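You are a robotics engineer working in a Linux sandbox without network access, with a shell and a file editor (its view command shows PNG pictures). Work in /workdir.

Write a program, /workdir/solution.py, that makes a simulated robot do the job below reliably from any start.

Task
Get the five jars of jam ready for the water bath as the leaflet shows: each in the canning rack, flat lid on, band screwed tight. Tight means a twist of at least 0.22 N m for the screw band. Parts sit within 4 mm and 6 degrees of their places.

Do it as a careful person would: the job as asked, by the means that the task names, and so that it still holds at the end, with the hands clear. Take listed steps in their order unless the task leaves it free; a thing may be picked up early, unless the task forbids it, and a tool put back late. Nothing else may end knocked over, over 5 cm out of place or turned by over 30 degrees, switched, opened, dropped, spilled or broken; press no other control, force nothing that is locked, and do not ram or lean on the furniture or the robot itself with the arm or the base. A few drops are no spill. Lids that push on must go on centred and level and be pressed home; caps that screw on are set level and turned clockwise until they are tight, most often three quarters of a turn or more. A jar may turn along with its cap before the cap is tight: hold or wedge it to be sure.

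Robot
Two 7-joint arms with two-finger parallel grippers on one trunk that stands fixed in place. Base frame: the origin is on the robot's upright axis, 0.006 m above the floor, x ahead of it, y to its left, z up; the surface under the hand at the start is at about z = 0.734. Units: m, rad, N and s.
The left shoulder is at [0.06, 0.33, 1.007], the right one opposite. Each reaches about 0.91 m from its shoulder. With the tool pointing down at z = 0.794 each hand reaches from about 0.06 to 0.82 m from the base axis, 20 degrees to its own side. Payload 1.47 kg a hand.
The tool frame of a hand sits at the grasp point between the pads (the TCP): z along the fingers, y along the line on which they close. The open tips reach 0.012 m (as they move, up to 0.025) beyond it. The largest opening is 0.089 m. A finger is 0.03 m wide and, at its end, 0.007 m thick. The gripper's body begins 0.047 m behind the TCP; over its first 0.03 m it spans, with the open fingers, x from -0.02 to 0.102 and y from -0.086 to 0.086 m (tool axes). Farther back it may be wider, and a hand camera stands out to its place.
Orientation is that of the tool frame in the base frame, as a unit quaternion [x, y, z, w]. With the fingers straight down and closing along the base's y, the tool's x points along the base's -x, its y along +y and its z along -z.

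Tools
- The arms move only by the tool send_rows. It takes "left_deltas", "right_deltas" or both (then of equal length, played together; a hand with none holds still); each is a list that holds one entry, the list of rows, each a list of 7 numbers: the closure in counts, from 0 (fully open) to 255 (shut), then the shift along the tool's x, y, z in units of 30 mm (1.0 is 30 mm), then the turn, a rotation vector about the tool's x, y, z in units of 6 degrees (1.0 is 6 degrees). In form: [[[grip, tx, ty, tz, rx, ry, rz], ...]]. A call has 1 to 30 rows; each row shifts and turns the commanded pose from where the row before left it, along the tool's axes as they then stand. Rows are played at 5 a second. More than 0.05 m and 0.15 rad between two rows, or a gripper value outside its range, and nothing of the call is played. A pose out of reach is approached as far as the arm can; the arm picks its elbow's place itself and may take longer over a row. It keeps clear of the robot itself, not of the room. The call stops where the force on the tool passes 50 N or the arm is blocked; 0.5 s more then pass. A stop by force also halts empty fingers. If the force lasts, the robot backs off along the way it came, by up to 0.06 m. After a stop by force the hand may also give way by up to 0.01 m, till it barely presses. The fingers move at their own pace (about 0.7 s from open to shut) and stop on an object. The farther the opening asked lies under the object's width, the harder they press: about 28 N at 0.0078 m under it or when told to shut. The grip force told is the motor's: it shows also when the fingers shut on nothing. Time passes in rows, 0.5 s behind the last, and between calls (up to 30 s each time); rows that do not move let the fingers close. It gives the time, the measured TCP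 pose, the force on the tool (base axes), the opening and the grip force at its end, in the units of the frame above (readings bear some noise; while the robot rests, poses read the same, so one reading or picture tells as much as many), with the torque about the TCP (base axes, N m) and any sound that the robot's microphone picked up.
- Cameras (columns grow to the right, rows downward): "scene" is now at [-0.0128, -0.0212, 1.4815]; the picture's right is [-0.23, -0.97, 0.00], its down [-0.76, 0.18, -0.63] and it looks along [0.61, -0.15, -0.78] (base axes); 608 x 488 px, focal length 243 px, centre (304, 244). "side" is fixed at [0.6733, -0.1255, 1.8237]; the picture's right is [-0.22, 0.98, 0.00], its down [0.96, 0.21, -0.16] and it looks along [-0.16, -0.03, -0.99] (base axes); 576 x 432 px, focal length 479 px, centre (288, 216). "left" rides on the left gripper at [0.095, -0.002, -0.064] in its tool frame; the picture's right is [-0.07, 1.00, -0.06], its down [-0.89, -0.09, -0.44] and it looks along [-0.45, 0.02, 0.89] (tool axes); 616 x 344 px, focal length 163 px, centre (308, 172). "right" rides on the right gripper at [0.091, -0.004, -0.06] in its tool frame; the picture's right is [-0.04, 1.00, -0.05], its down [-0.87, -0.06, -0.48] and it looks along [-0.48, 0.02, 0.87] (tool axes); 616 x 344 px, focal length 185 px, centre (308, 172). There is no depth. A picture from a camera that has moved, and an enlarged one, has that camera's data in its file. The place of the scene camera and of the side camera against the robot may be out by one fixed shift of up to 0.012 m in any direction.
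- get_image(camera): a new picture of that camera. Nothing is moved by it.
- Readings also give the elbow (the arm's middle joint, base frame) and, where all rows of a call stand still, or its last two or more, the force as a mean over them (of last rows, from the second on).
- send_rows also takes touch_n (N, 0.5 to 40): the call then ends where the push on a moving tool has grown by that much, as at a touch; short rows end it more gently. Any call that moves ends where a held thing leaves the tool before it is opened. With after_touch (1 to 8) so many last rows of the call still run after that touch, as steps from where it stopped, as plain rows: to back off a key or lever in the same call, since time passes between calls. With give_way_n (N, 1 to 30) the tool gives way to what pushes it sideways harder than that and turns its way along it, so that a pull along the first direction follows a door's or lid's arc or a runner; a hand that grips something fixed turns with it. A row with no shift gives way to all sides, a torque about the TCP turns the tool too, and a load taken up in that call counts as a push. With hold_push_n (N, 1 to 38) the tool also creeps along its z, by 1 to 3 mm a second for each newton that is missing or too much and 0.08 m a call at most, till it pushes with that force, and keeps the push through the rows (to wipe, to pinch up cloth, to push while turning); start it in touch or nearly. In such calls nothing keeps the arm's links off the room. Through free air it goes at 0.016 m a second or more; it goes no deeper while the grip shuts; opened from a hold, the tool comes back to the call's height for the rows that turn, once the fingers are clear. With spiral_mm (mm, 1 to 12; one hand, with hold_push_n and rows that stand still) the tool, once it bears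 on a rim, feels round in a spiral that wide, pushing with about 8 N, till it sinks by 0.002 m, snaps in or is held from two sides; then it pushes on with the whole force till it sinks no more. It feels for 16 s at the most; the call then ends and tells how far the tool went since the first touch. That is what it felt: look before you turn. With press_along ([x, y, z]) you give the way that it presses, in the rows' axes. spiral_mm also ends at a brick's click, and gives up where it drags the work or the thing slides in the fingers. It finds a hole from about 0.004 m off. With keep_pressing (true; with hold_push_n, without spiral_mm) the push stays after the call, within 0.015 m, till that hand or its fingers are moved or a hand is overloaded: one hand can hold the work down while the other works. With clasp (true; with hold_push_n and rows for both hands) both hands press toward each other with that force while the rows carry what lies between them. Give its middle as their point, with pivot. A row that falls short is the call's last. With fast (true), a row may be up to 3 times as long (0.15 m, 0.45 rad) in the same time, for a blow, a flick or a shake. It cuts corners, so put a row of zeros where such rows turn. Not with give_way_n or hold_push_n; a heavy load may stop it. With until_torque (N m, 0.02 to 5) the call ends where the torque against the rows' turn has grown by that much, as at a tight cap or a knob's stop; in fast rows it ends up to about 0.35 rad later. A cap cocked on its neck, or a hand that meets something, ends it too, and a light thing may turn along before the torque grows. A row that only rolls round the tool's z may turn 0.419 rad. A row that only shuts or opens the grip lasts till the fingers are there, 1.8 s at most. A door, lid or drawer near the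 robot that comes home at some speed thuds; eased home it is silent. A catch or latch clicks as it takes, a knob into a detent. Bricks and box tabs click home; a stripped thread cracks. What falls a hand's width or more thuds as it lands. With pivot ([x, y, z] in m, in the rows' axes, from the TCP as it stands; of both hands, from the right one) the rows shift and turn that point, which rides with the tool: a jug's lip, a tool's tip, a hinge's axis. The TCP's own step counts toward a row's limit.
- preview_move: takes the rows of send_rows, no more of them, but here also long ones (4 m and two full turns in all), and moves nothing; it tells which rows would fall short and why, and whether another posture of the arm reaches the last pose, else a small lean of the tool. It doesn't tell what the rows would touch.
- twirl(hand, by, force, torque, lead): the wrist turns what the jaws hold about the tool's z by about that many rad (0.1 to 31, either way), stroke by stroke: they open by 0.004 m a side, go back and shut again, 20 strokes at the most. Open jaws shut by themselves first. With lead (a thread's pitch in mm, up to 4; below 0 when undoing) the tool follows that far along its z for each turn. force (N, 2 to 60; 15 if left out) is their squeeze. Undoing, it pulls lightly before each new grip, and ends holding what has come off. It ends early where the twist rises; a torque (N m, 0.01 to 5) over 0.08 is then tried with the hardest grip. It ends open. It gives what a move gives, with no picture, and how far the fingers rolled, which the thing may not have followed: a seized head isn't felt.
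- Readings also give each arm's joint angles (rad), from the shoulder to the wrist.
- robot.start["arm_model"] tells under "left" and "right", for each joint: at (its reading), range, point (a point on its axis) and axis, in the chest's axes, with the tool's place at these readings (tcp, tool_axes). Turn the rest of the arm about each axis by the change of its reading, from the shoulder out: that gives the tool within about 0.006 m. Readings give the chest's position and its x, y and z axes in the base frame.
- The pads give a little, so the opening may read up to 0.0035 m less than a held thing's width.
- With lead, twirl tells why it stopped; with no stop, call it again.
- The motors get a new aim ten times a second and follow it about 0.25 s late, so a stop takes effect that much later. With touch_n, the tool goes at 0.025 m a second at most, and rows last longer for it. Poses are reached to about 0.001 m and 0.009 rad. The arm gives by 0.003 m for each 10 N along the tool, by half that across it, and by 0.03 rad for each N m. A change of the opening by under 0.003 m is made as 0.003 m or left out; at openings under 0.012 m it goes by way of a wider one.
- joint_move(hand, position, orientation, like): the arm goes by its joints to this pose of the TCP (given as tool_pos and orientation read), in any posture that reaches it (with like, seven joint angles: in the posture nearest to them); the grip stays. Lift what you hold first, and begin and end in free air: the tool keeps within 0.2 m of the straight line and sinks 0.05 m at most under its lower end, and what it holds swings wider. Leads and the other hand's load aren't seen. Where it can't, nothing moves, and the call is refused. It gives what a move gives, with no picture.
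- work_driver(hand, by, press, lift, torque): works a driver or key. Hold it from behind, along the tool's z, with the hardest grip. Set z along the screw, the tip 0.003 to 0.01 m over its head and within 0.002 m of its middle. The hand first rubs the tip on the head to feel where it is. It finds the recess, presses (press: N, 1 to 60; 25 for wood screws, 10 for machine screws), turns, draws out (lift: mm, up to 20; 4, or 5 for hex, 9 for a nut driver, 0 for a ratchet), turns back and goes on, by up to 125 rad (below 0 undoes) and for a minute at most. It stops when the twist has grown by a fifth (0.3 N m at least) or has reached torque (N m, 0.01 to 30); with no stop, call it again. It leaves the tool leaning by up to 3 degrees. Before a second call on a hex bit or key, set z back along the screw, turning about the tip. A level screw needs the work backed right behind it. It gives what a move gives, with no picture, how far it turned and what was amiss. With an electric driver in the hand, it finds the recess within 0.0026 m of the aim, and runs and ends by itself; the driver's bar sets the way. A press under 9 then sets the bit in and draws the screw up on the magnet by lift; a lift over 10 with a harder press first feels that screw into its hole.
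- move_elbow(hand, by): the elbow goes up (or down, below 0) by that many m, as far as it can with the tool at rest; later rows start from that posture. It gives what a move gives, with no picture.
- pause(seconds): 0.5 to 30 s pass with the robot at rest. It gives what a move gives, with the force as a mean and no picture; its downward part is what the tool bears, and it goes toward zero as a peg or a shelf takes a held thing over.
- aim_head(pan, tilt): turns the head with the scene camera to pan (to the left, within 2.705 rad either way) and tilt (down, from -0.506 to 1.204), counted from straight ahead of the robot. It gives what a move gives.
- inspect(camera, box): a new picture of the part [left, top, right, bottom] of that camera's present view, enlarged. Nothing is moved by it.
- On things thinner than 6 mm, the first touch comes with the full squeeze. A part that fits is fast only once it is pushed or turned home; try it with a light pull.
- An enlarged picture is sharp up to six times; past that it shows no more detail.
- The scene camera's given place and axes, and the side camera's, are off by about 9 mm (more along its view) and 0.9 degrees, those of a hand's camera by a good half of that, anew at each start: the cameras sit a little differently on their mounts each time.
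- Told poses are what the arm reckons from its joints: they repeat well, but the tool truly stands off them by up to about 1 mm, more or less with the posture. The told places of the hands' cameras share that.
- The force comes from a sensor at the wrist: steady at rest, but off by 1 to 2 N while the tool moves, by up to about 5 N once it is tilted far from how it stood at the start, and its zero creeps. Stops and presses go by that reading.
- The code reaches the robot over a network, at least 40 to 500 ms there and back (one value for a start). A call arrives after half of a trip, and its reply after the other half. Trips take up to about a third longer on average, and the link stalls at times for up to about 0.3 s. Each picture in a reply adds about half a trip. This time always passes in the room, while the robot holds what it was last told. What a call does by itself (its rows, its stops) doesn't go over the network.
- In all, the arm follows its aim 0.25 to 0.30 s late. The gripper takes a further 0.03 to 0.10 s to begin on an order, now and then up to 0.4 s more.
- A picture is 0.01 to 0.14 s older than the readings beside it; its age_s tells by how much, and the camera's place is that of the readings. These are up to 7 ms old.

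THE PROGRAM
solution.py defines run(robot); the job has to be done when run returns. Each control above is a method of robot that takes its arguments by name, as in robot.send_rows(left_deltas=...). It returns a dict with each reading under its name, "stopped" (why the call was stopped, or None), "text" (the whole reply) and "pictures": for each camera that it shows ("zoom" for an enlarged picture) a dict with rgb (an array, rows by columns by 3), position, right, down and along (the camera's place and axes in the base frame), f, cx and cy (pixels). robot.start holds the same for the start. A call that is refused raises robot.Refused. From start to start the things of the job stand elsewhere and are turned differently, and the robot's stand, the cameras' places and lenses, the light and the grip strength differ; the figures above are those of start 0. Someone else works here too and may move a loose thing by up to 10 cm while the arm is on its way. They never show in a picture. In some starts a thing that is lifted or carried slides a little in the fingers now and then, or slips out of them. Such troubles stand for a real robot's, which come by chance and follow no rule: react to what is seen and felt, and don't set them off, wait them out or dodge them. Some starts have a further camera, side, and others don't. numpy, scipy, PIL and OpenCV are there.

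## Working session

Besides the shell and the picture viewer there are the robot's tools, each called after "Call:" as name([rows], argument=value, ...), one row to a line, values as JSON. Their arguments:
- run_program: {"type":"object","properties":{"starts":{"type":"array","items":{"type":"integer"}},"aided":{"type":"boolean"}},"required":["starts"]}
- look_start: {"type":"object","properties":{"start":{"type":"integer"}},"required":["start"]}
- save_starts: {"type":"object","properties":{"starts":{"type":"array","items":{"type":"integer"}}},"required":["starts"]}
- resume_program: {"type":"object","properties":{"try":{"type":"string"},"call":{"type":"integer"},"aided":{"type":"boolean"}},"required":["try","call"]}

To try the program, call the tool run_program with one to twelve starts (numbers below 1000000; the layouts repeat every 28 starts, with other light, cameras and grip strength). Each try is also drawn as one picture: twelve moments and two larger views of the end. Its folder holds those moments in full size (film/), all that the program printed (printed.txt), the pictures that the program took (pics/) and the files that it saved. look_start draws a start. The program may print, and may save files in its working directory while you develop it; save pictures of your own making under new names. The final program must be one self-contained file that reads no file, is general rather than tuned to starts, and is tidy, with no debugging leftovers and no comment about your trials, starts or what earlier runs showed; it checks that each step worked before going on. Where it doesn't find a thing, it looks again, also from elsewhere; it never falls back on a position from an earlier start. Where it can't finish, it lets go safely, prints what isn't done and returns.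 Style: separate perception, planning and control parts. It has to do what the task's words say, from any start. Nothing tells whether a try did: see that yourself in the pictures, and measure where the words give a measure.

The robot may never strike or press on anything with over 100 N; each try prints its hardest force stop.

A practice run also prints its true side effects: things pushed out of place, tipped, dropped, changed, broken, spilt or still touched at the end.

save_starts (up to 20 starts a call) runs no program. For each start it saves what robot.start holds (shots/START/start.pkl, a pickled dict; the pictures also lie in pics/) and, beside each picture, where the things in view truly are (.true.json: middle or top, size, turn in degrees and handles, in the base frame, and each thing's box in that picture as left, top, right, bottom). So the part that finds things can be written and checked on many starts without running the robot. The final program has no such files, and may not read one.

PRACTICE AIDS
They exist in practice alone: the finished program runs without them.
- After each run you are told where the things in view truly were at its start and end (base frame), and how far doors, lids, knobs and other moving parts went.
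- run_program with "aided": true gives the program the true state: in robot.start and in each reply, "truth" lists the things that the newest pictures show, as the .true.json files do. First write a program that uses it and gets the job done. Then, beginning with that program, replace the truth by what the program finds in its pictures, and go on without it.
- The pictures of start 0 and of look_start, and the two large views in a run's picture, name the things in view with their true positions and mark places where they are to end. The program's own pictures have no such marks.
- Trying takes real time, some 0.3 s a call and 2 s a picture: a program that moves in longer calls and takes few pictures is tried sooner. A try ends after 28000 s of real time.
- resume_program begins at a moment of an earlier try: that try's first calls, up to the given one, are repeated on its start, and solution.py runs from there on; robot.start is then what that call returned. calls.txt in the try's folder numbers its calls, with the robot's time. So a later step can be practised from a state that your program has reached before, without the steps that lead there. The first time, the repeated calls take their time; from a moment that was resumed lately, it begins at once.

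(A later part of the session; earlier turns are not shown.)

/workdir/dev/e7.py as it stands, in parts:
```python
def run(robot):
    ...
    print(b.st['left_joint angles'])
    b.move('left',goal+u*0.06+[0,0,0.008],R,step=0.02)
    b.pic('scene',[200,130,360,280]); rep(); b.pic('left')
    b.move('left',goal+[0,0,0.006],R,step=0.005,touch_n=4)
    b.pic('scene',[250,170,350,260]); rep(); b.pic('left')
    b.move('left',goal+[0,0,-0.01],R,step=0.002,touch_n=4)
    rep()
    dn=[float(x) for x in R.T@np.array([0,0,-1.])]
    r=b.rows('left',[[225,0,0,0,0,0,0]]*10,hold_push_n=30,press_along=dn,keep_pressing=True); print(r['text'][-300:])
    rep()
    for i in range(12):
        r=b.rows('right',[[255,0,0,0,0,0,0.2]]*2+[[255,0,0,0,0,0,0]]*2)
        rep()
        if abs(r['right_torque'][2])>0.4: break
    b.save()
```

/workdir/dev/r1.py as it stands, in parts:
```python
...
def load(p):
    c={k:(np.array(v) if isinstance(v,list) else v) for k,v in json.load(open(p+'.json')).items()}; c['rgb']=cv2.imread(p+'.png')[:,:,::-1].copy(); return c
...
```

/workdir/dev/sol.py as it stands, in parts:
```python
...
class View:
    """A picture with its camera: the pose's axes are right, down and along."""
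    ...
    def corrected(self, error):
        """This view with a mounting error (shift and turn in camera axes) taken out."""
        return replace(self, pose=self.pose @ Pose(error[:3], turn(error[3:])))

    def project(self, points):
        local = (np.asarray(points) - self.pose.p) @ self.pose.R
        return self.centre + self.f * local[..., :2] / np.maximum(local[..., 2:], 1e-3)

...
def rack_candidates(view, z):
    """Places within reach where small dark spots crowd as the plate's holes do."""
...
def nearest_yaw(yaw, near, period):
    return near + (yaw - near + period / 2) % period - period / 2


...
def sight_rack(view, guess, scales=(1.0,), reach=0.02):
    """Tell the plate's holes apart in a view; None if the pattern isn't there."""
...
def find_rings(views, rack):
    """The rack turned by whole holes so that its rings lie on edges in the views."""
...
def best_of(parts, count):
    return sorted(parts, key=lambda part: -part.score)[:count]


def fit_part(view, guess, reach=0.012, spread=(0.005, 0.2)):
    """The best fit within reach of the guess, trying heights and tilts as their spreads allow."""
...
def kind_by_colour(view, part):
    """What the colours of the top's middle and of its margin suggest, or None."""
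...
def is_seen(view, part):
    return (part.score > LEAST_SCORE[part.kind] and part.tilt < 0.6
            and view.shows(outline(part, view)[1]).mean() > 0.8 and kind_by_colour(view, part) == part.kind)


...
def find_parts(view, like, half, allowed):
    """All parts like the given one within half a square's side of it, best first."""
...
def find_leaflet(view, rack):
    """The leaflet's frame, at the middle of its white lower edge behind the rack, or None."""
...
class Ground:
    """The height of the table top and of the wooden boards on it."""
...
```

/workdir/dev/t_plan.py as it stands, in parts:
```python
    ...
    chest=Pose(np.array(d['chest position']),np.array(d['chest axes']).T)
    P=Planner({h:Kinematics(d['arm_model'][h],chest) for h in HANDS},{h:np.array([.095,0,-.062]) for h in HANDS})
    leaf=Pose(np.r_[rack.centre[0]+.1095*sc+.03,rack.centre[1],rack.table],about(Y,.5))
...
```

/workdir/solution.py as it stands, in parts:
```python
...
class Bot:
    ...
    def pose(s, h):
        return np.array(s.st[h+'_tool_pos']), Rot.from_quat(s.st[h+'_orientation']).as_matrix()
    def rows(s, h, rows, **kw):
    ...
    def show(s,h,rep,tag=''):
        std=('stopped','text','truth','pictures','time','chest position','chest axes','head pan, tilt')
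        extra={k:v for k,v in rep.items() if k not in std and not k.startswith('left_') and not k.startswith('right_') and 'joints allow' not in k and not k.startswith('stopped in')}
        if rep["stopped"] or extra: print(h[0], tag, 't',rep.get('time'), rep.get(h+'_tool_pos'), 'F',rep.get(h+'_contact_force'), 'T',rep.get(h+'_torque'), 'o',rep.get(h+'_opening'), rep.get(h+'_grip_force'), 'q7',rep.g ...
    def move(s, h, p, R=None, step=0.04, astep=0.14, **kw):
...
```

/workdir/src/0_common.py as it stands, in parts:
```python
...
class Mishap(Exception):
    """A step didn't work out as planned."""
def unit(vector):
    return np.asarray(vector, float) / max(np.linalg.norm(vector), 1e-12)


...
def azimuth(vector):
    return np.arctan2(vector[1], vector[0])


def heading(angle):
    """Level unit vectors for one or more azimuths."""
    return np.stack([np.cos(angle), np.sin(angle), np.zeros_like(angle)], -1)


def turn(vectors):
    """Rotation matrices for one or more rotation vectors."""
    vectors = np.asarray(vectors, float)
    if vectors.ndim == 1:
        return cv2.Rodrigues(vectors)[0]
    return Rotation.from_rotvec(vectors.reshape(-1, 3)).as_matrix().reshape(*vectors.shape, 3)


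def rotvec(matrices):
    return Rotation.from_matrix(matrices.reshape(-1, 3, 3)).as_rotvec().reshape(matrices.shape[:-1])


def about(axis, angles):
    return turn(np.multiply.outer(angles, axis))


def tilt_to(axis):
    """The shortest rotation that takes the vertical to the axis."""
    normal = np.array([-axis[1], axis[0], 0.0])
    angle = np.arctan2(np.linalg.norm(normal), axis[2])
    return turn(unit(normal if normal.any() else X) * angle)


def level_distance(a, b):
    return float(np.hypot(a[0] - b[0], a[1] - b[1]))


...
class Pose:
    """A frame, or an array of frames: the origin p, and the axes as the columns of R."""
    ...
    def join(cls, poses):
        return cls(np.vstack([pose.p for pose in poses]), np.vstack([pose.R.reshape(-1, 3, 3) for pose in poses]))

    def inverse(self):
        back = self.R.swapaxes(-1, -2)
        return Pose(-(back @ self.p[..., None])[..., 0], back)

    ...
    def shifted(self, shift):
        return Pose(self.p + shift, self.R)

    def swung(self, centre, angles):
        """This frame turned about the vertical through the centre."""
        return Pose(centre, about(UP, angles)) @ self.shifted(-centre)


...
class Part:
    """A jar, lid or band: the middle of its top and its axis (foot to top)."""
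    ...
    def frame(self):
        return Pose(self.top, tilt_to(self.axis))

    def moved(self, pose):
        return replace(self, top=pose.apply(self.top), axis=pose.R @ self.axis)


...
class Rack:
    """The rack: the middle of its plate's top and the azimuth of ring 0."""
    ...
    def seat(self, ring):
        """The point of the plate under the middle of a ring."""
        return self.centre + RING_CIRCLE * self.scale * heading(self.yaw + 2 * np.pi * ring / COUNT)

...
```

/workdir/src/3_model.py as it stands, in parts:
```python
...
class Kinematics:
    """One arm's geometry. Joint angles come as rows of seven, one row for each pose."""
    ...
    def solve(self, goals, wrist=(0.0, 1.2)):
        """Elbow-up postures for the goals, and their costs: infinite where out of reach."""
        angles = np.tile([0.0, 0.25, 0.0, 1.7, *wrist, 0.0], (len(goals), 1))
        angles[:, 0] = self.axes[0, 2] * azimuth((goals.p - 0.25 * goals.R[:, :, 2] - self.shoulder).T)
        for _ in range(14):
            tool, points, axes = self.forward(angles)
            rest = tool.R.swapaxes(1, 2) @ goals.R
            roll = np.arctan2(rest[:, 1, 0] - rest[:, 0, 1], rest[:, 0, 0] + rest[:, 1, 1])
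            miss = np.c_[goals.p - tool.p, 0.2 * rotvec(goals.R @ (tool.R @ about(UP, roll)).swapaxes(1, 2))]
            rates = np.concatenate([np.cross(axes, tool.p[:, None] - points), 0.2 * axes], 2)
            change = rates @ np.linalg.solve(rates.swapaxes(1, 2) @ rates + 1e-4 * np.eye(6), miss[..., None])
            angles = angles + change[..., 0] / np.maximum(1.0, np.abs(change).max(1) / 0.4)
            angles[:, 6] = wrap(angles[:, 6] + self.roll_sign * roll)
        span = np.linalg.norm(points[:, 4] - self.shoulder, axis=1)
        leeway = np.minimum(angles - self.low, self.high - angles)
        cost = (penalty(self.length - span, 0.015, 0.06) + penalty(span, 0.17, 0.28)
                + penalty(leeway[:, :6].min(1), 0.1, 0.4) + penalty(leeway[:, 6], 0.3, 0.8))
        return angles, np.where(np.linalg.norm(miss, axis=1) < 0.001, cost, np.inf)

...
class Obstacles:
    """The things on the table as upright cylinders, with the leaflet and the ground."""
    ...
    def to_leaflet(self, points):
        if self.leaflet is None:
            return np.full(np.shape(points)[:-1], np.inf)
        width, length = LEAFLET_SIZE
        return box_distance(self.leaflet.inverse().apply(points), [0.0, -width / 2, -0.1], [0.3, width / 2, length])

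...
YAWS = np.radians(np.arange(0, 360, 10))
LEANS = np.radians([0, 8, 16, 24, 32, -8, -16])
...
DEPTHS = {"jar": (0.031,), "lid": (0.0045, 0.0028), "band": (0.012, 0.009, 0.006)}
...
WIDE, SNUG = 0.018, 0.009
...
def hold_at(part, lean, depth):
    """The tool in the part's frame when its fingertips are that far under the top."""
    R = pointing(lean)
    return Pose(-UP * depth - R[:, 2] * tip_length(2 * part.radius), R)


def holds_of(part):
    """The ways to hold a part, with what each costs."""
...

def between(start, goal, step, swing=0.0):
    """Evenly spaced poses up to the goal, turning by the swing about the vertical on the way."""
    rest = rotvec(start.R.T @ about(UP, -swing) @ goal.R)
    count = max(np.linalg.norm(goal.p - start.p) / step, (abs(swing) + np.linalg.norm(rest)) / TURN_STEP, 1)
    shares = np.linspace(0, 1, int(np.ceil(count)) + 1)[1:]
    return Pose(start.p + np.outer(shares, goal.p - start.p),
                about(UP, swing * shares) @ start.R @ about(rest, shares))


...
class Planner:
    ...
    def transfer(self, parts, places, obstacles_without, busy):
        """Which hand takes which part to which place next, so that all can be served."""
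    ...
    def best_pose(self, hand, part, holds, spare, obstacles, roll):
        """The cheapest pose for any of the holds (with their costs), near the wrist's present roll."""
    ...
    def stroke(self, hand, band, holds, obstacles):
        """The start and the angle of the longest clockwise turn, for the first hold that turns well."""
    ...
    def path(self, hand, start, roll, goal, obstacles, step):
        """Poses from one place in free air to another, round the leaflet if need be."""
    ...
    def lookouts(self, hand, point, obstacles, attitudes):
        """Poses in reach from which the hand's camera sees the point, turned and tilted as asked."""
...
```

```bash
cd /workdir && cat > src/4_control.py <<'E'


# =============================================================================
# Control
# =============================================================================

GRIP_OPENINGS = [0.0, 0.0104, 0.0187, 0.0367, 0.054, 0.072, 0.0889]
GRIP_COUNTS = [255, 225, 200, 150, 100, 50, 0]
ROW_SHIFT, ROW_TURN = 0.03, np.radians(6)


class Arm:
    """One arm with its hand: its latest readings and the moves made of rows."""

    def __init__(self, robot, hand, readings):
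        self.robot, self.hand, self.readings = robot, hand, readings
        self.closure = 0

    def read(self, name):
        return np.array(self.readings[f"{self.hand}_{name}"], float)

    @property
    def pose(self):
        return Pose(self.read("tool_pos"), Rotation.from_quat(self.read("orientation")).as_matrix())

    @property
    def roll(self):
        return self.read("joint angles")[6]

    @property
    def holding(self):
        return self.closure == 255 and self.read("opening") > 0.002

    def play(self, motions, **options):
        """Play rows; True if they ended at a touch or twist that the options ask for."""
        rows = [[self.closure, *map(float, motion)] for motion in motions]
        for first in range(0, len(rows), 30):
            reply = self.robot.send_rows(**{f"{self.hand}_deltas": [rows[first:first + 30]]}, **options)
            self.readings.update(reply)
            if reply["stopped"] and "asked" in reply["stopped"]:
                return True
            if reply["stopped"]:
                raise Mishap(reply["stopped"])
            if "out of reach" in reply["text"]:
                raise Mishap(f"the {self.hand} hand fell short")
        return False

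    def follow(self, poses, rest=1, **options):
        steps = Pose.join([self.pose, poses[:-1]]).inverse() @ poses
        motions = np.c_[steps.p / ROW_SHIFT, rotvec(steps.R) / ROW_TURN]
        return self.play(np.vstack([motions, np.zeros((rest, 6))]), **options)

    def move(self, goal, step=0.02):
        self.follow(between(self.pose, goal, step))

    def feel(self, goal, step=0.005, force=3.0):
        """Go toward the goal until something is touched; True if so."""
        return self.follow(between(self.pose, goal, step), rest=0, touch_n=force)

    def approach(self, goal):
        if self.feel(goal, force=4.0):
            raise Mishap(f"the {self.hand} hand met something on its way")

    def settle(self, goal):
        """Take out what a longer move has left of the way to the goal."""
        for _ in range(2):
            rest = self.pose.inverse() @ goal
            if np.linalg.norm(rest.p) > 0.0005 or np.linalg.norm(rotvec(rest.R)) > 0.012:
                self.move(goal)

    def rise(self, height):
        if self.pose.p[2] < height - 0.005:
            self.move(self.pose.shifted(UP * (height - self.pose.p[2])), 0.015)

    def grip(self, opening):
        closure = int(round(np.interp(opening, GRIP_OPENINGS, GRIP_COUNTS)))
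        if closure != self.closure:
            self.closure = closure
            self.play(np.zeros((1, 6)))

    def swing(self, centre, angle, step=TURN_STEP, **options):
        """Turn about the vertical through the centre, clockwise if the angle is above 0."""
        angles = np.linspace(0, -angle, int(np.ceil(abs(angle) / step)) + 1)[1:]
        return self.follow(self.pose.swung(centre, angles), **options)

    def pressing(self, force, way=-UP):
        """The options of a call that keeps pushing that way."""
        return {"hold_push_n": force, "press_along": (self.pose.R.T @ way).tolist()}


class Cameras:
    """Takes pictures and corrects them for the cameras' mounting errors."""

    def __init__(self, robot, arms):
        self.robot, self.arms = robot, arms
        views = {name: View.of(name, robot.start["pictures"][name]) for name in ("scene", *HANDS)}
        self.lenses = {**views, **{hand: replace(views[hand], pose=arms[hand].pose.inverse() @ views[hand].pose)
                                   for hand in HANDS}}
        self.errors = {}

    def view(self, camera, picture):
        return View.of(camera, picture).corrected(self.errors.get(camera, np.zeros(6)))

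    def whole(self, camera):
        return self.view(camera, self.robot.get_image(camera=camera)["pictures"][camera])

    def zoom(self, camera, centres, radius):
        """An enlarged view that takes in level discs round the centres."""
        lens = self.lenses[camera]
        if camera in HANDS:
            lens = replace(lens, pose=self.arms[camera].pose @ lens.pose)
        rims = np.reshape(centres, (-1, 1, 3)) + radius * heading(YAWS)
        pixels = np.clip(lens.project(rims.reshape(-1, 3)), 0, lens.size)
        if np.ptp(pixels, axis=0).min() < 8:
            return self.whole(camera)
        box = [int(value) for value in (*pixels.min(0), *pixels.max(0))]
        return self.view(camera, self.robot.inspect(camera=camera, box=box)["pictures"]["zoom"])

    def aim_head(self, point):
        way = point - self.lenses["scene"].pose.p
        self.robot.aim_head(pan=float(azimuth(way)), tilt=float(min(-np.arcsin(unit(way)[2]), 1.2)))
        self.lenses["scene"] = self.whole("scene")
E
cat > src/5_job.py <<'E'


# =============================================================================
# The job
# =============================================================================

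TABLE_GUESS = 0.738
LEAST_TWIST, AIMED_TWIST = 0.25, 0.31
THREAD_ANGLE = 10.0
# Where the top of each part belongs, above the rack's plate.
SEATED = {"jar": 0.0645, "lid": 0.0657, "band": 0.0672}
# Turn of the camera from straight out, lean toward the shoulder, lean to the side.
ATTITUDES = [(2.2, 0.0, 0.0), (1.3, 0.1, 0.5), (0.0, 0.65, 0.0), (-1.3, 0.1, -0.5), (-2.2, 0.0, 0.0)]


class Job:
    def __init__(self, robot):
        readings = dict(robot.start)
        chest = Pose(np.array(readings["chest position"]), turn(rotvec(np.array(readings["chest axes"]).T)))
        self.troubles = (Mishap, robot.Refused)
        self.arms = {hand: Arm(robot, hand, readings) for hand in HANDS}
        self.cameras = Cameras(robot, self.arms)
        self.planner = Planner({hand: Kinematics(readings["arm_model"][hand], chest) for hand in HANDS},
                               {hand: self.cameras.lenses[hand].pose.p for hand in HANDS})
        self.rack = self.leaflet = self.ground = self.origin = None
        self.loose = []
        self.rings = [{} for _ in range(COUNT)]
        self.twists = [0.0] * COUNT

    # ---- getting about ----

    def obstacles(self, spared=None):
        """All that is in the way, but for what stands where the spared part does."""
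        parts = self.loose + [part for ring in self.rings for part in ring.values()]
        parts = [part for part in parts if spared is None or level_distance(part.top, spared.top) > 0.02]
        return Obstacles(self.rack, parts, self.leaflet, self.ground)

    def above(self, pose):
        return pose.shifted(UP * (self.rack.table + CARRY_HEIGHT - pose.p[2]))

    def travel(self, arm, goal):
        obstacles = self.obstacles() if self.rack else None
        arm.follow(self.planner.path(arm.hand, arm.pose, arm.roll, goal, obstacles, 0.03 if arm.holding else 0.04))

    def is_parked(self, hand):
        return np.linalg.norm(self.arms[hand].pose.p - self.planner.park(hand).p) < 0.03

    def park(self, *hands):
        for hand in hands:
            if not self.is_parked(hand):
                self.arms[hand].rise((self.rack.table if self.rack else TABLE_GUESS) + CARRY_HEIGHT)
                self.travel(self.arms[hand], self.planner.park(hand))

    def take_arm(self, hand):
        self.park(OTHER[hand])
        return self.arms[hand]

    # ---- looking ----

    def spot_rack(self, scale, scales):
        """A sighting of the rack by the head camera, wherever it stands."""
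        z = self.rack.centre[2] if self.rack else TABLE_GUESS + PLATE_THICKNESS
        for aside in (0.0, -0.3, 0.3):
            middle = np.array([0.55, aside, z])
            if aside:
                self.cameras.aim_head(middle)
            for place in rack_candidates(self.cameras.zoom("scene", middle, 0.36), z):
                sighting = sight_rack(self.cameras.zoom("scene", place, 0.14), Rack(place, 0.0, scale), scales, 0.04)
                if sighting:
                    return sighting
        raise Mishap("the rack isn't to be seen")

    def calibrate(self):
        """Find the rack and, by its holes seen from many sides, how the cameras truly sit."""
        self.park(*HANDS)
        first = self.spot_rack(1.0, np.arange(0.86, 1.2, 0.02))
        self.rack, sightings = first.rack, [first]
        self.leaflet = find_leaflet(self.cameras.whole("scene"), self.rack)
        for hand in HANDS:
            arm = self.take_arm(hand)
            for pose in self.planner.lookouts(hand, self.rack.centre, self.obstacles(), ATTITUDES):
                self.travel(arm, pose)
                view = self.cameras.zoom(hand, self.rack.centre, 0.125)
                sightings += filter(None, [sight_rack(view, self.rack, np.arange(0.9, 1.11, 0.02), 0.045)])
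        self.park(*HANDS)
        last = sight_rack(self.cameras.zoom("scene", self.rack.centre, 0.14), self.rack)
        if not last or level_distance(last.rack.centre, self.rack.centre) > 0.002:
            raise Mishap("the rack has been moved")
        if any(sum(sighting.view.camera == hand for sighting in sightings) < 3 for hand in HANDS):
            raise Mishap("the hands' cameras don't make out the rack")
        rack, errors = calibrate(sightings, self.rack)
        self.rack = find_rings([s.view.corrected(errors[s.view.camera]) for s in sightings], rack)
        self.cameras.errors = errors

    def model(self, kind, place):
        """A part as it would lie at that place of the table: lids on pegs, the rest maybe on a board."""
        scale = self.rack.scale
        foot = BOARD_THICKNESS + PEG_HEIGHT * scale if kind == "lid" else BOARD_THICKNESS / 2
        return Part(kind, np.r_[place[:2], self.rack.table + foot + HEIGHT[kind] * scale], UP, scale)

    def seated(self, kind, ring):
        """A part as it is to sit at a ring, over what is there already."""
        below = [part.top for other, part in self.rings[ring].items() if other != kind] or [self.rack.seat(ring)]
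        height = self.rack.centre[2] + SEATED[kind] * self.rack.scale
        return Part(kind, np.r_[np.mean(below, 0)[:2], height], UP, self.rack.scale)

    def open_rings(self, kind):
        return [ring for ring in range(COUNT) if len(self.rings[ring]) == list(SEATED).index(kind)]

    def gather(self, view, middle, half):
        """Add the loose parts that the view shows round a place."""
        obstacles = self.obstacles()

        def allowed(place):
            return (level_distance(place, self.rack.centre) > PLATE_RADIUS * self.rack.scale
                    and obstacles.to_leaflet(place) > 0.005
                    and all(level_distance(place, part.top) > 0.035 for part in self.loose))

        for kind in SEATED:
            if any(kind not in ring for ring in self.rings):
                self.loose += find_parts(view, self.model(kind, middle), half, allowed)

    def follow_rack(self, rack):
        """Take the rack to stand as now seen, with all that is in it."""
        change = Pose(rack.centre, about(UP, rack.yaw - self.rack.yaw)) @ Pose(-self.rack.centre, np.eye(3))
        self.rings = [{kind: part.moved(change) for kind, part in ring.items()} for ring in self.rings]
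        self.rack = rack

    def survey(self, kind):
        """See how things stand now; look on from elsewhere while parts of the kind are missing."""
        self.park(*HANDS)
        sighting = sight_rack(self.cameras.zoom("scene", self.rack.centre, 0.14), self.rack, reach=0.008)
        if sighting:
            self.follow_rack(sighting.rack)
        else:
            sighting = self.spot_rack(self.rack.scale, (1.0,))
            rack = find_rings([sighting.view], sighting.rack)
            self.follow_rack(replace(rack, yaw=nearest_yaw(rack.yaw, self.rack.yaw, 2 * np.pi / COUNT)))
        view = self.cameras.whole("scene")
        self.leaflet, self.ground = find_leaflet(view, self.rack), Ground(view, self.rack)
        before, self.loose = self.loose, []
        looks = [("scene", 0.0, aside, 0.36) for aside in (0.33, -0.33)]
        looks += [("scene", ahead, aside, 0.22) for ahead in (-0.15, 0.15) for aside in (0.5, 0.17, -0.17, -0.5)]
        looks += [(hand, ahead, aside * SIDE[hand], 0.22) for hand in HANDS
                  for ahead, aside in ((0.05, 0.08), (0.1, 0.35), (-0.12, 0.3))]
        for number, (camera, ahead, aside, half) in enumerate(looks):
            if number >= 2 and sum(part.kind == kind for part in self.loose) >= len(self.open_rings(kind)):
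                break
            middle = self.rack.centre + [ahead, aside, 0.0]
            if camera in HANDS:
                for pose in self.planner.lookouts(camera, middle, self.obstacles(), [(0.0, 0.2, 0.0)]):
                    self.travel(self.take_arm(camera), pose)
            self.gather(self.cameras.zoom(camera, middle, half), middle, half)
        for number, part in enumerate(self.loose):
            if part.kind == "jar":
                view = self.cameras.zoom("scene", part.middle, 0.08)
                part = best_of([part, fit_part(view, self.model("jar", part.top), 0.015)], 1)[0]
            failures = [old.failures for old in before if level_distance(old.top, part.top) < 0.02]
            self.loose[number] = replace(part, failures=sum(failures))

    def check(self, arm, part, reach, spread):
        """The part as the hand's camera finds it near where it is taken to be."""
        view = self.cameras.zoom(arm.hand, [part.top, part.top - part.axis * part.height], part.radius + 0.025)
        found = fit_part(view, part, reach, spread)
        if not is_seen(view, found):
            raise Mishap(f"the {part.kind} isn't where it should be")
        return found

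    # ---- picking and placing ----

    def pick(self, arm, part, hold_costs):
        """Take the part up; returns it in the tool's frame."""
        holds = [(hold, cost) for (hold, _), cost in zip(holds_of(part), hold_costs) if np.isfinite(cost)]
        obstacles = self.obstacles(part)
        arm.grip(2 * part.radius + WIDE)
        self.travel(arm, self.above(self.planner.best_pose(arm.hand, part, holds, WIDE, obstacles, arm.roll)))
        part = self.check(arm, self.model(part.kind, part.top), 0.015, (0.005, 0.2))
        grasp = self.planner.best_pose(arm.hand, part, holds, WIDE, obstacles, arm.roll)
        clear = part.axis * ((part.top - grasp.p) @ part.axis + 0.04)
        self.travel(arm, self.above(grasp.shifted(clear)))
        arm.approach(grasp.shifted(clear))
        found = self.check(arm, part, 0.004, (0.002, 0.05))
        grasp = grasp.shifted(found.top - part.top)
        arm.settle(grasp.shifted(clear))
        if arm.feel(grasp, 0.003) and np.linalg.norm(arm.pose.p - grasp.p) > 0.003:
            raise Mishap(f"the fingers don't get down beside the {part.kind}")
        part = self.check(arm, found, 0.004, (0.002, 0.05))
        arm.grip(0.0)
        self.origin = arm.pose
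        if abs(arm.read("opening") - 2 * part.radius) > 0.007:
            raise Mishap(f"the fingers didn't shut on the {part.kind}")
        held = part.moved(arm.pose.inverse())
        arm.rise(self.rack.table + CARRY_HEIGHT)
        return held

    def check_held(self, arm, held):
        """The held part in the tool's frame, as it sits there now."""
        if not arm.holding:
            raise Mishap(f"the {held.kind} has slipped out of the fingers")
        return self.check(arm, held.moved(arm.pose), 0.012, (0.005, 0.15)).moved(arm.pose.inverse())

    def check_ring(self, arm, ring):
        """Look at the uppermost thing at a ring, or at the rack if the ring is empty."""
        if self.rings[ring]:
            kind = list(self.rings[ring])[-1]
            self.rings[ring][kind] = self.check(arm, self.rings[ring][kind], 0.006, (0.002, 0.05))
            return
        sighting = sight_rack(self.cameras.zoom(arm.hand, self.rack.centre, 0.11), self.rack, reach=0.008)
        if not sighting:
            raise Mishap("the rack isn't where it was")
        self.follow_rack(sighting.rack)

    def bring(self, arm, held, ring):
        """Set the held part down at its ring; returns it in the tool's frame, and how far above its seat it is."""
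        held = self.check_held(arm, held)
        place, hold = self.seated(held.kind, ring), held.frame.inverse()
        if held.kind == "band":
            pose, _ = self.planner.stroke(arm.hand, place, [hold], self.obstacles(place))
        else:
            pose = self.planner.best_pose(arm.hand, place, [(hold, 0.0)], SNUG, self.obstacles(place), arm.roll)
        self.travel(arm, self.above(pose))
        self.check_ring(arm, ring)
        place = self.seated(held.kind, ring)
        clear = UP * ({"jar": RING_HEIGHT, "lid": HEIGHT["lid"], "band": HEIGHT["band"]}[held.kind] * held.scale + 0.008)
        held = self.check_held(arm, held)
        arm.settle(self.above(aligned(arm.pose, held, place)))
        arm.approach(aligned(arm.pose, held, place).shifted(clear))
        held = self.check_held(arm, held)
        pose = aligned(arm.pose, held, place)
        arm.settle(pose.shifted(clear))
        arm.feel(pose.shifted(-UP * (0.0 if held.kind == "lid" else 0.003)), 0.002 if held.kind == "jar" else 0.001)
        return held, arm.pose.p[2] - pose.p[2]

    def put(self, arm, held, ring):
        """Put a jar into its ring or a lid on its jar, and see that it sits."""
        held, gap = self.bring(arm, held, ring)
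        if gap > 0.007:
            raise Mishap(f"the {held.kind} doesn't go down to its place")
        self.rings[ring][held.kind] = held.moved(arm.pose)
        arm.grip(2 * held.radius + SNUG)
        arm.rise(self.rack.table + CARRY_HEIGHT)
        self.confirm(arm, held.kind, ring)

    def confirm(self, arm, kind, ring):
        place = self.seated(kind, ring)
        self.rings[ring].pop(kind, None)
        part = self.check(arm, place, 0.012, (0.003, 0.1))
        self.rings[ring][kind] = part
        if np.linalg.norm(part.top - place.top) > 0.0035 or part.tilt > 0.07:
            raise Mishap(f"the {kind} doesn't sit well")

    # ---- screwing ----

    def screw(self, arm, held, ring):
        """Set a band on its jar and turn it down, stroke by stroke, until the jar turns along."""
        held, gap = self.bring(arm, held, ring)
        if gap > 0.75 * held.height:
            raise Mishap("the band doesn't go over the jar's neck")
        place, turned = self.seated("band", ring), 0.0
        obstacles = self.obstacles(place)
        _, angle = self.planner.stroke(arm.hand, place, [held.frame.inverse()], obstacles)
        holds = [hold_at(place, lean, DEPTHS["band"][0] * place.scale) for lean in LEANS[LEANS >= 0]]
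        band = self.rings[ring]["band"] = held.moved(arm.pose)
        while True:
            angle = min(angle, THREAD_ANGLE + 0.2 - turned)
            arm.swing(band.top, angle, rest=0, **arm.pressing(4.0))
            turned += angle
            arm.grip(2 * band.radius + SNUG)
            if turned >= THREAD_ANGLE:
                break
            band = replace(held.moved(arm.pose), axis=UP)
            start, angle = self.planner.stroke(arm.hand, band, holds, obstacles)
            arm.rise(arm.pose.p[2] + 0.03)
            self.travel(arm, start.shifted(0.03 * UP))
            found = self.check(arm, band, 0.005, (0.002, 0.05))
            start, band = start.shifted(found.top - band.top), found
            arm.settle(start.shifted(0.02 * UP))
            arm.approach(start)
            arm.grip(0.0)
            held = band.moved(arm.pose.inverse())
        arm.rise(self.rack.table + CARRY_HEIGHT)
        self.confirm(arm, "band", ring)

    def tighten(self, ring):
        """Twist a band tight while the other hand holds the jar down by its lid."""
        band = replace(self.rings[ring]["band"], axis=UP)
        twists = self.planner.twists(band, self.obstacles(band))
        if not twists:
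            raise Mishap("there is no room for both hands at the jar")
        twist = twists[0]
        turner, presser = self.take_arm(twist.hand), self.arms[OTHER[twist.hand]]
        turner.grip(2 * band.radius + SNUG)
        self.travel(turner, self.above(twist.grip))
        turner.approach(twist.grip.shifted(0.03 * UP))
        shift = self.check(turner, band, 0.006, (0.002, 0.05)).top - band.top
        turner.settle(twist.grip.shifted(shift + 0.025 * UP))
        turner.approach(twist.grip.shifted(shift))
        slack = turner.read("torque")
        presser.grip(PRESS_OPENING)
        self.travel(presser, twist.ready.shifted(shift))
        try:
            presser.approach(twist.approach.shifted(shift))
            presser.approach(twist.press.shifted(shift + 0.007 * UP))
            presser.feel(twist.press.shifted(shift - 0.005 * UP), 0.002)
            presser.play(np.zeros((10, 6)), keep_pressing=True, **presser.pressing(35.0, -presser.pose.R[:, 0]))
            turner.grip(0.0)
            for _ in range(8):
                turner.swing(band.top + shift, TWIST_STROKE / 8, rest=2)
                self.twists[ring] = max(self.twists[ring], (turner.read("torque") - slack)[2])
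        finally:
            turner.grip(2 * band.radius + SNUG)
            presser.move(presser.pose.shifted(0.018 * UP), 0.005)
            presser.move(twist.approach.shifted(shift))
            presser.move(twist.ready.shifted(shift))
            self.park(presser.hand)
        turner.rise(self.rack.table + CARRY_HEIGHT)

    # ---- the steps in their order ----

    def let_go(self):
        """Put back what a hand still holds, and take the hands away."""
        for arm in self.arms.values():
            if arm.holding and np.linalg.norm(arm.pose.p - self.origin.p) > 0.005:
                arm.rise(self.rack.table + CARRY_HEIGHT)
                self.travel(arm, self.above(self.origin))
                arm.feel(self.origin, 0.003)
            if arm.closure == 255:
                arm.grip(arm.read("opening") + SNUG)
        self.park(*HANDS)

    def attempt(self, step, *arguments):
        try:
            step(*arguments)
            return True
        except self.troubles as trouble:
            print(f"Trouble: {trouble}")
            self.let_go()
            return False

    def serve_next(self, kind):
        parts, rings = [part for part in self.loose if part.kind == kind], self.open_rings(kind)
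        if not parts:
            raise Mishap(f"no further {kind} is to be found")
        busy = next((hand for hand in HANDS if not self.is_parked(hand)), None)
        hand, i, j, costs = self.planner.transfer(parts, [self.seated(kind, ring) for ring in rings],
                                                  self.obstacles, busy)
        arm = self.take_arm(hand)
        parts[i].failures += 1
        held = self.pick(arm, parts[i], costs)
        self.loose.remove(parts[i])
        (self.screw if kind == "band" else self.put)(arm, held, rings[j])

    def serve_all(self, kind):
        for _ in range(6):
            if self.open_rings(kind):
                self.survey(kind)
            while self.open_rings(kind) and self.attempt(self.serve_next, kind):
                pass

    def work(self):
        if not self.cameras.errors and not any(self.attempt(self.calibrate) for _ in range(3)):
            raise Mishap("the rack couldn't be located")
        for kind in SEATED:
            self.serve_all(kind)
        for ring in range(COUNT):
            if "band" in self.rings[ring] and not self.twists[ring]:
                self.attempt(self.tighten, ring)
        self.park(*HANDS)

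    def report(self):
        for ring, parts in enumerate(self.rings):
            missing = [kind for kind in SEATED if kind not in parts]
            if missing:
                print(f"Not done: ring {ring + 1} lacks its {', '.join(missing)}.")
            else:
                print(f"Ring {ring + 1}: band twisted with {self.twists[ring]:.2f} N m.")


def run(robot):
    job = Job(robot)
    try:
        job.attempt(job.work)
    except job.troubles as trouble:
        print(f"The hands couldn't be cleared: {trouble}")
    job.report()
E
python - <<'E'
s=open('/workdir/src/3_model.py').read()
s=s.replace('''def between(start''','''def aligned(pose, held, place):
    """The tool pose nearest to this one that has the held part upright at its place."""
    R = tilt_to(pose.R @ held.axis).T @ pose.R
    return Pose(place.top - R @ held.top, R)


def between(start''')
open('/workdir/src/3_model.py','w').write(s)
E
cat > dev/harness.py <<'E'


# ======== development harness (not part of the final program) ========
import os, pickle, sys, time, traceback
np.set_printoptions(precision=1, suppress=True, linewidth=200)
_NAMES = {'canning jar': 'jar', 'screw band': 'band', 'flat lid': 'lid', 'canning rack': 'rack'}
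_out = []
def _p(*a):
    _out.append(' '.join(str(x) for x in a))
def _stack():
    return '>'.join(f.name for f in traceback.extract_stack()[:-2] if f.name in vars(Job) or f.name in vars(Arm)).replace('attempt>','').replace('work>','').replace('serve_all>','').replace('serve_next>','').replace('>follow','').replace('>play','')
class _Robot:
    def __init__(s, r):
        s.r, s.n, s.truth, s.Refused, s.start = r, 0, None, r.Refused, r.start
    def __getattr__(s, name):
        def call(**kw):
            t = time.time(); s.n += 1
            rep = getattr(s.r, name)(**kw)
            if rep.get('truth'): s.truth = rep['truth']
            if name not in ('inspect', 'get_image', 'preview_move'):
                h = kw.get('hand') or ('left' if 'left_deltas' in kw else 'right')
                o = {k: v for k, v in kw.items() if 'deltas' not in k and k not in ('press_along', 'like', 'position', 'orientation', 'hand')}
                n = len(kw[h + '_deltas'][0]) if name == 'send_rows' else name
                _p('#%d t%.0f' % (s.n, rep['time']), h[0], _stack(), n, o or '', rep[h + '_tool_pos'], 'F', rep[h + '_contact_force'], 'T', rep[h + '_torque'], 'o', rep[h + '_opening'], rep[h + '_grip_force'], 'q', np.array(rep[h + '_joint angles']),
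                   ('OTHER F %s T %s' % (rep[OTHER[h] + '_contact_force'], rep[OTHER[h] + '_torque'])) if np.linalg.norm(rep[OTHER[h] + '_contact_force']) > 4 else '',
                   'STOP:' + rep['stopped'][:110] if rep['stopped'] else '', [(k, v) for k, v in rep.items() if k not in s.start and k not in ('stopped', 'text', 'truth') and 'joints allow' not in k and not k.startswith('stopped') and 'mean' not in k] or '')
            return rep
        return call
_run, _checks = run, []
def run(robot):
    R = _Robot(robot); t0 = time.time()
    def nearest(kind, p):
        ts = [t for t in R.truth or [] if _NAMES.get(t['name']) == kind]
        return min(ts, key=lambda t: np.linalg.norm(t['centre'] - p)) if ts else None
    fit = fit_part
    def traced_fit(view, guess, *a, **k):
        part = fit(view, guess, *a, **k)
        if sys._getframe(1).f_code.co_name != 'find_parts':
            t = nearest(part.kind, part.middle)
            _checks.append(dict(n=R.n, at=_stack(), view=replace(view, rgb=cv2.imencode('.jpg', view.rgb[..., ::-1], [cv2.IMWRITE_JPEG_QUALITY, 97])[1]), guess=guess, args=a, part=part, truth=R.truth))
            _p('   #%d fit' % R.n, _stack(), part.kind, (part.top * 1000), 'moved', (part.top - guess.top) * 1000, 'tilt %.1f score %.2f' % (np.degrees(part.tilt), part.score), kind_by_colour(view, part),
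               ('| ERR %s tilt %d yaw %d' % ((part.middle - t['centre']) * 1000, t['tilt'], t['yaw']), 'jar', nearest('jar', part.middle) and nearest('jar', part.middle)['yaw']) if t else '')
        return part
    globals()['fit_part'] = traced_fit
    init, attempt, follow, survey = Job.__init__, Job.attempt, Job.follow_rack, Job.survey
    keys = ('rack', 'leaflet', 'ground', 'loose', 'rings', 'twists')
    def plain(x):
        if isinstance(x, (Rack, Part, Pose, Ground, Grid, View)): return ('@', type(x).__name__, plain(vars(x)))
        if isinstance(x, dict): return {k: plain(v) for k, v in x.items()}
        if isinstance(x, list): return [plain(v) for v in x]
        return x
    def rich(x):
        if isinstance(x, tuple) and len(x) == 3 and isinstance(x[0], str) and x[0] == '@':
            o = object.__new__(globals()[x[1]]); vars(o).update(rich(x[2])); return o
        if isinstance(x, dict): return {k: rich(v) for k, v in x.items()}
        if isinstance(x, list): return [rich(v) for v in x]
        return x
    points = {}
    if RESUME:
        saved = pickle.load(open('/workdir/runs/%s/points.pkl' % RESUME[0], 'rb'))
        R.start, R.n = saved['start'], RESUME[1]
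    points['start'] = R.start
    def traced_init(s, r):
        init(s, r)
        if RESUME:
            state = rich(saved[RESUME[1]])
            vars(s).update(state['job']); s.cameras.errors = state['errors']; s.arms['left'].readings.update(state['readings'])
            for h in HANDS: s.arms[h].closure = state['closure'][h]
    def traced_attempt(s, step, *a):
        points[R.n] = pickle.loads(pickle.dumps(plain(dict(job={k: getattr(s, k) for k in keys}, errors=s.cameras.errors, closure={h: s.arms[h].closure for h in HANDS}, readings={k: v for k, v in s.arms['left'].readings.items() if k != 'pictures'}))))
        _p('== POINT', R.n, step.__name__, a, 'real %.0f' % (time.time() - t0))
        def inner(*a):
            try: step(*a)
            except s.troubles as e:
                _p('!! TROUBLE #%d' % R.n, e); raise
        return attempt(s, inner, *a)
    def traced_follow(s, rack):
        t = nearest('rack', rack.centre)
        _p('   #%d rack' % R.n, rack.centre * 1000, 'moved', (rack.centre - s.rack.centre) * 1000, 'dyaw %.1f s %.3f' % (np.degrees(rack.yaw - s.rack.yaw), rack.scale), ('| ERR', np.r_[(rack.centre - t['centre'])[:2], rack.table - t['foot_top_z'][0]] * 1000, round((np.degrees(rack.yaw) - 90 - t['yaw'] + 36) % 72 - 36, 1)) if t else '')
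        follow(s, rack)
    def traced_survey(s, *a):
        survey(s, *a)
        _p('   survey', [(p.kind, *np.round(p.top[:2], 3).tolist(), round(np.degrees(p.tilt)), round(p.score, 2)) for p in s.loose])
    Job.__init__, Job.attempt, Job.follow_rack, Job.survey = traced_init, traced_attempt, traced_follow, traced_survey
    try:
        _run(R)
    except Exception:
        print(traceback.format_exc()[-1500:])
    open('trace.txt', 'w').write('\n'.join(_out) + '\n')
    pickle.dump(points, open('points.pkl', 'wb')); pickle.dump(plain(_checks), open('checks.pkl', 'wb'))
    print('calls', R.n, 'real %.0f' % (time.time() - t0))
E
cat > mk.sh <<'E'
#!/bin/bash
# mk.sh [final | TRY CALL]
cd /workdir
if [ "$1" = final ]; then cat src/*.py > solution.py; else
( cat src/*.py; [ -n "$EXTRA" ] && cat $EXTRA; if [ -n "$1" ]; then echo "RESUME=('$1',$2)"; else echo "RESUME=None"; fi; cat dev/harness.py ) > solution.py; fi
python -m py_compile solution.py && python -m pyflakes solution.py 2>/dev/null; wc -l solution.py
E
chmod +x mk.sh; ./mk.sh
```

```text
1572 solution.py
```

Call:
run_program(starts=[1], aided=true)

```text
start 1: the program ran to its end; ended at 561 s after 322 calls; force stops 0; side effects: none; picture: runs/014_start1/film.png
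truly, at the start (base frame, m): canning rack middle [0.592, 0.036, 0.772], turned -89.0 degrees; canning jar middle [0.646, 0.357, 0.786], turned 42.0 degrees; flat lid middle [0.652, -0.208, 0.767], turned 78.0 degrees; canning jar middle [0.529, 0.224, 0.786], turned -161.0 degrees; flat lid middle [0.649, -0.289, 0.767], turned -99.0 degrees; canning jar middle [0.517, 0.293, 0.786], turned 138.0 degrees; flat lid middle [0.559, -0.213, 0.767], turned -62.0 degrees; canning jar middle [0.422, 0.058, 0.778], turned -65.0 degrees; flat lid middle [0.555, -0.297, 0.767], turned -76.0 degrees; canning jar middle [0.448, 0.172, 0.783], turned -130.0 degrees; flat lid middle [0.466, -0.207, 0.767], turned -125.0 degrees; screw band middle [0.513, 0.505, 0.753], turned -97.0 degrees; screw band middle [0.411, 0.343, 0.761], turned -126.0 degrees; screw band middle [0.346, 0.431, 0.757], turned 16.0 degrees; screw band middle [0.505, -0.427, 0.758], turned 38.0 degrees; screw band middle [0.574, -0.378, 0.761], turned 62.0 degrees
truly, at the end (base frame, m): canning rack middle [0.592, 0.04, 0.772], turned -88.0 degrees; canning jar middle [0.646, 0.357, 0.786], turned 43.0 degrees; flat lid middle [0.652, -0.208, 0.767], turned 78.0 degrees; canning jar middle [0.529, 0.224, 0.786], turned -161.0 degrees; flat lid middle [0.649, -0.289, 0.767], turned -99.0 degrees; canning jar middle [0.517, 0.293, 0.786], turned 138.0 degrees; flat lid middle [0.559, -0.213, 0.767], turned -62.0 degrees; canning jar middle [0.615, -0.027, 0.785], turned 34.0 degrees; flat lid middle [0.615, -0.028, 0.816], turned 42.0 degrees; canning jar middle [0.448, 0.172, 0.783], turned -130.0 degrees; flat lid middle [0.466, -0.207, 0.767], turned -125.0 degrees; screw band middle [0.513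, 0.505, 0.753], turned -97.0 degrees; screw band middle [0.411, 0.343, 0.761], turned -126.0 degrees; screw band middle [0.615, -0.027, 0.815], turned -68.0 degrees; screw band middle [0.505, -0.427, 0.758], turned 38.0 degrees; screw band middle [0.574, -0.378, 0.761], turned 62.0 degrees
Trouble: the jar isn't where it should be
Trouble: the jar isn't where it should be
Trouble: the jar isn't where it should be
Trouble: the jar isn't where it should be
Trouble: the jar isn't where it should be
Trouble: the jar doesn't go down to its place
Not done: ring 1 lacks its jar, lid, band.
Not done: ring 2 lacks its jar, lid, band.
Not done: ring 3 lacks its jar, lid, band.
Not done: ring 4 lacks its jar, lid, band.
Ring 5: band twisted with 0.02 N m.
calls 322 real 583
```

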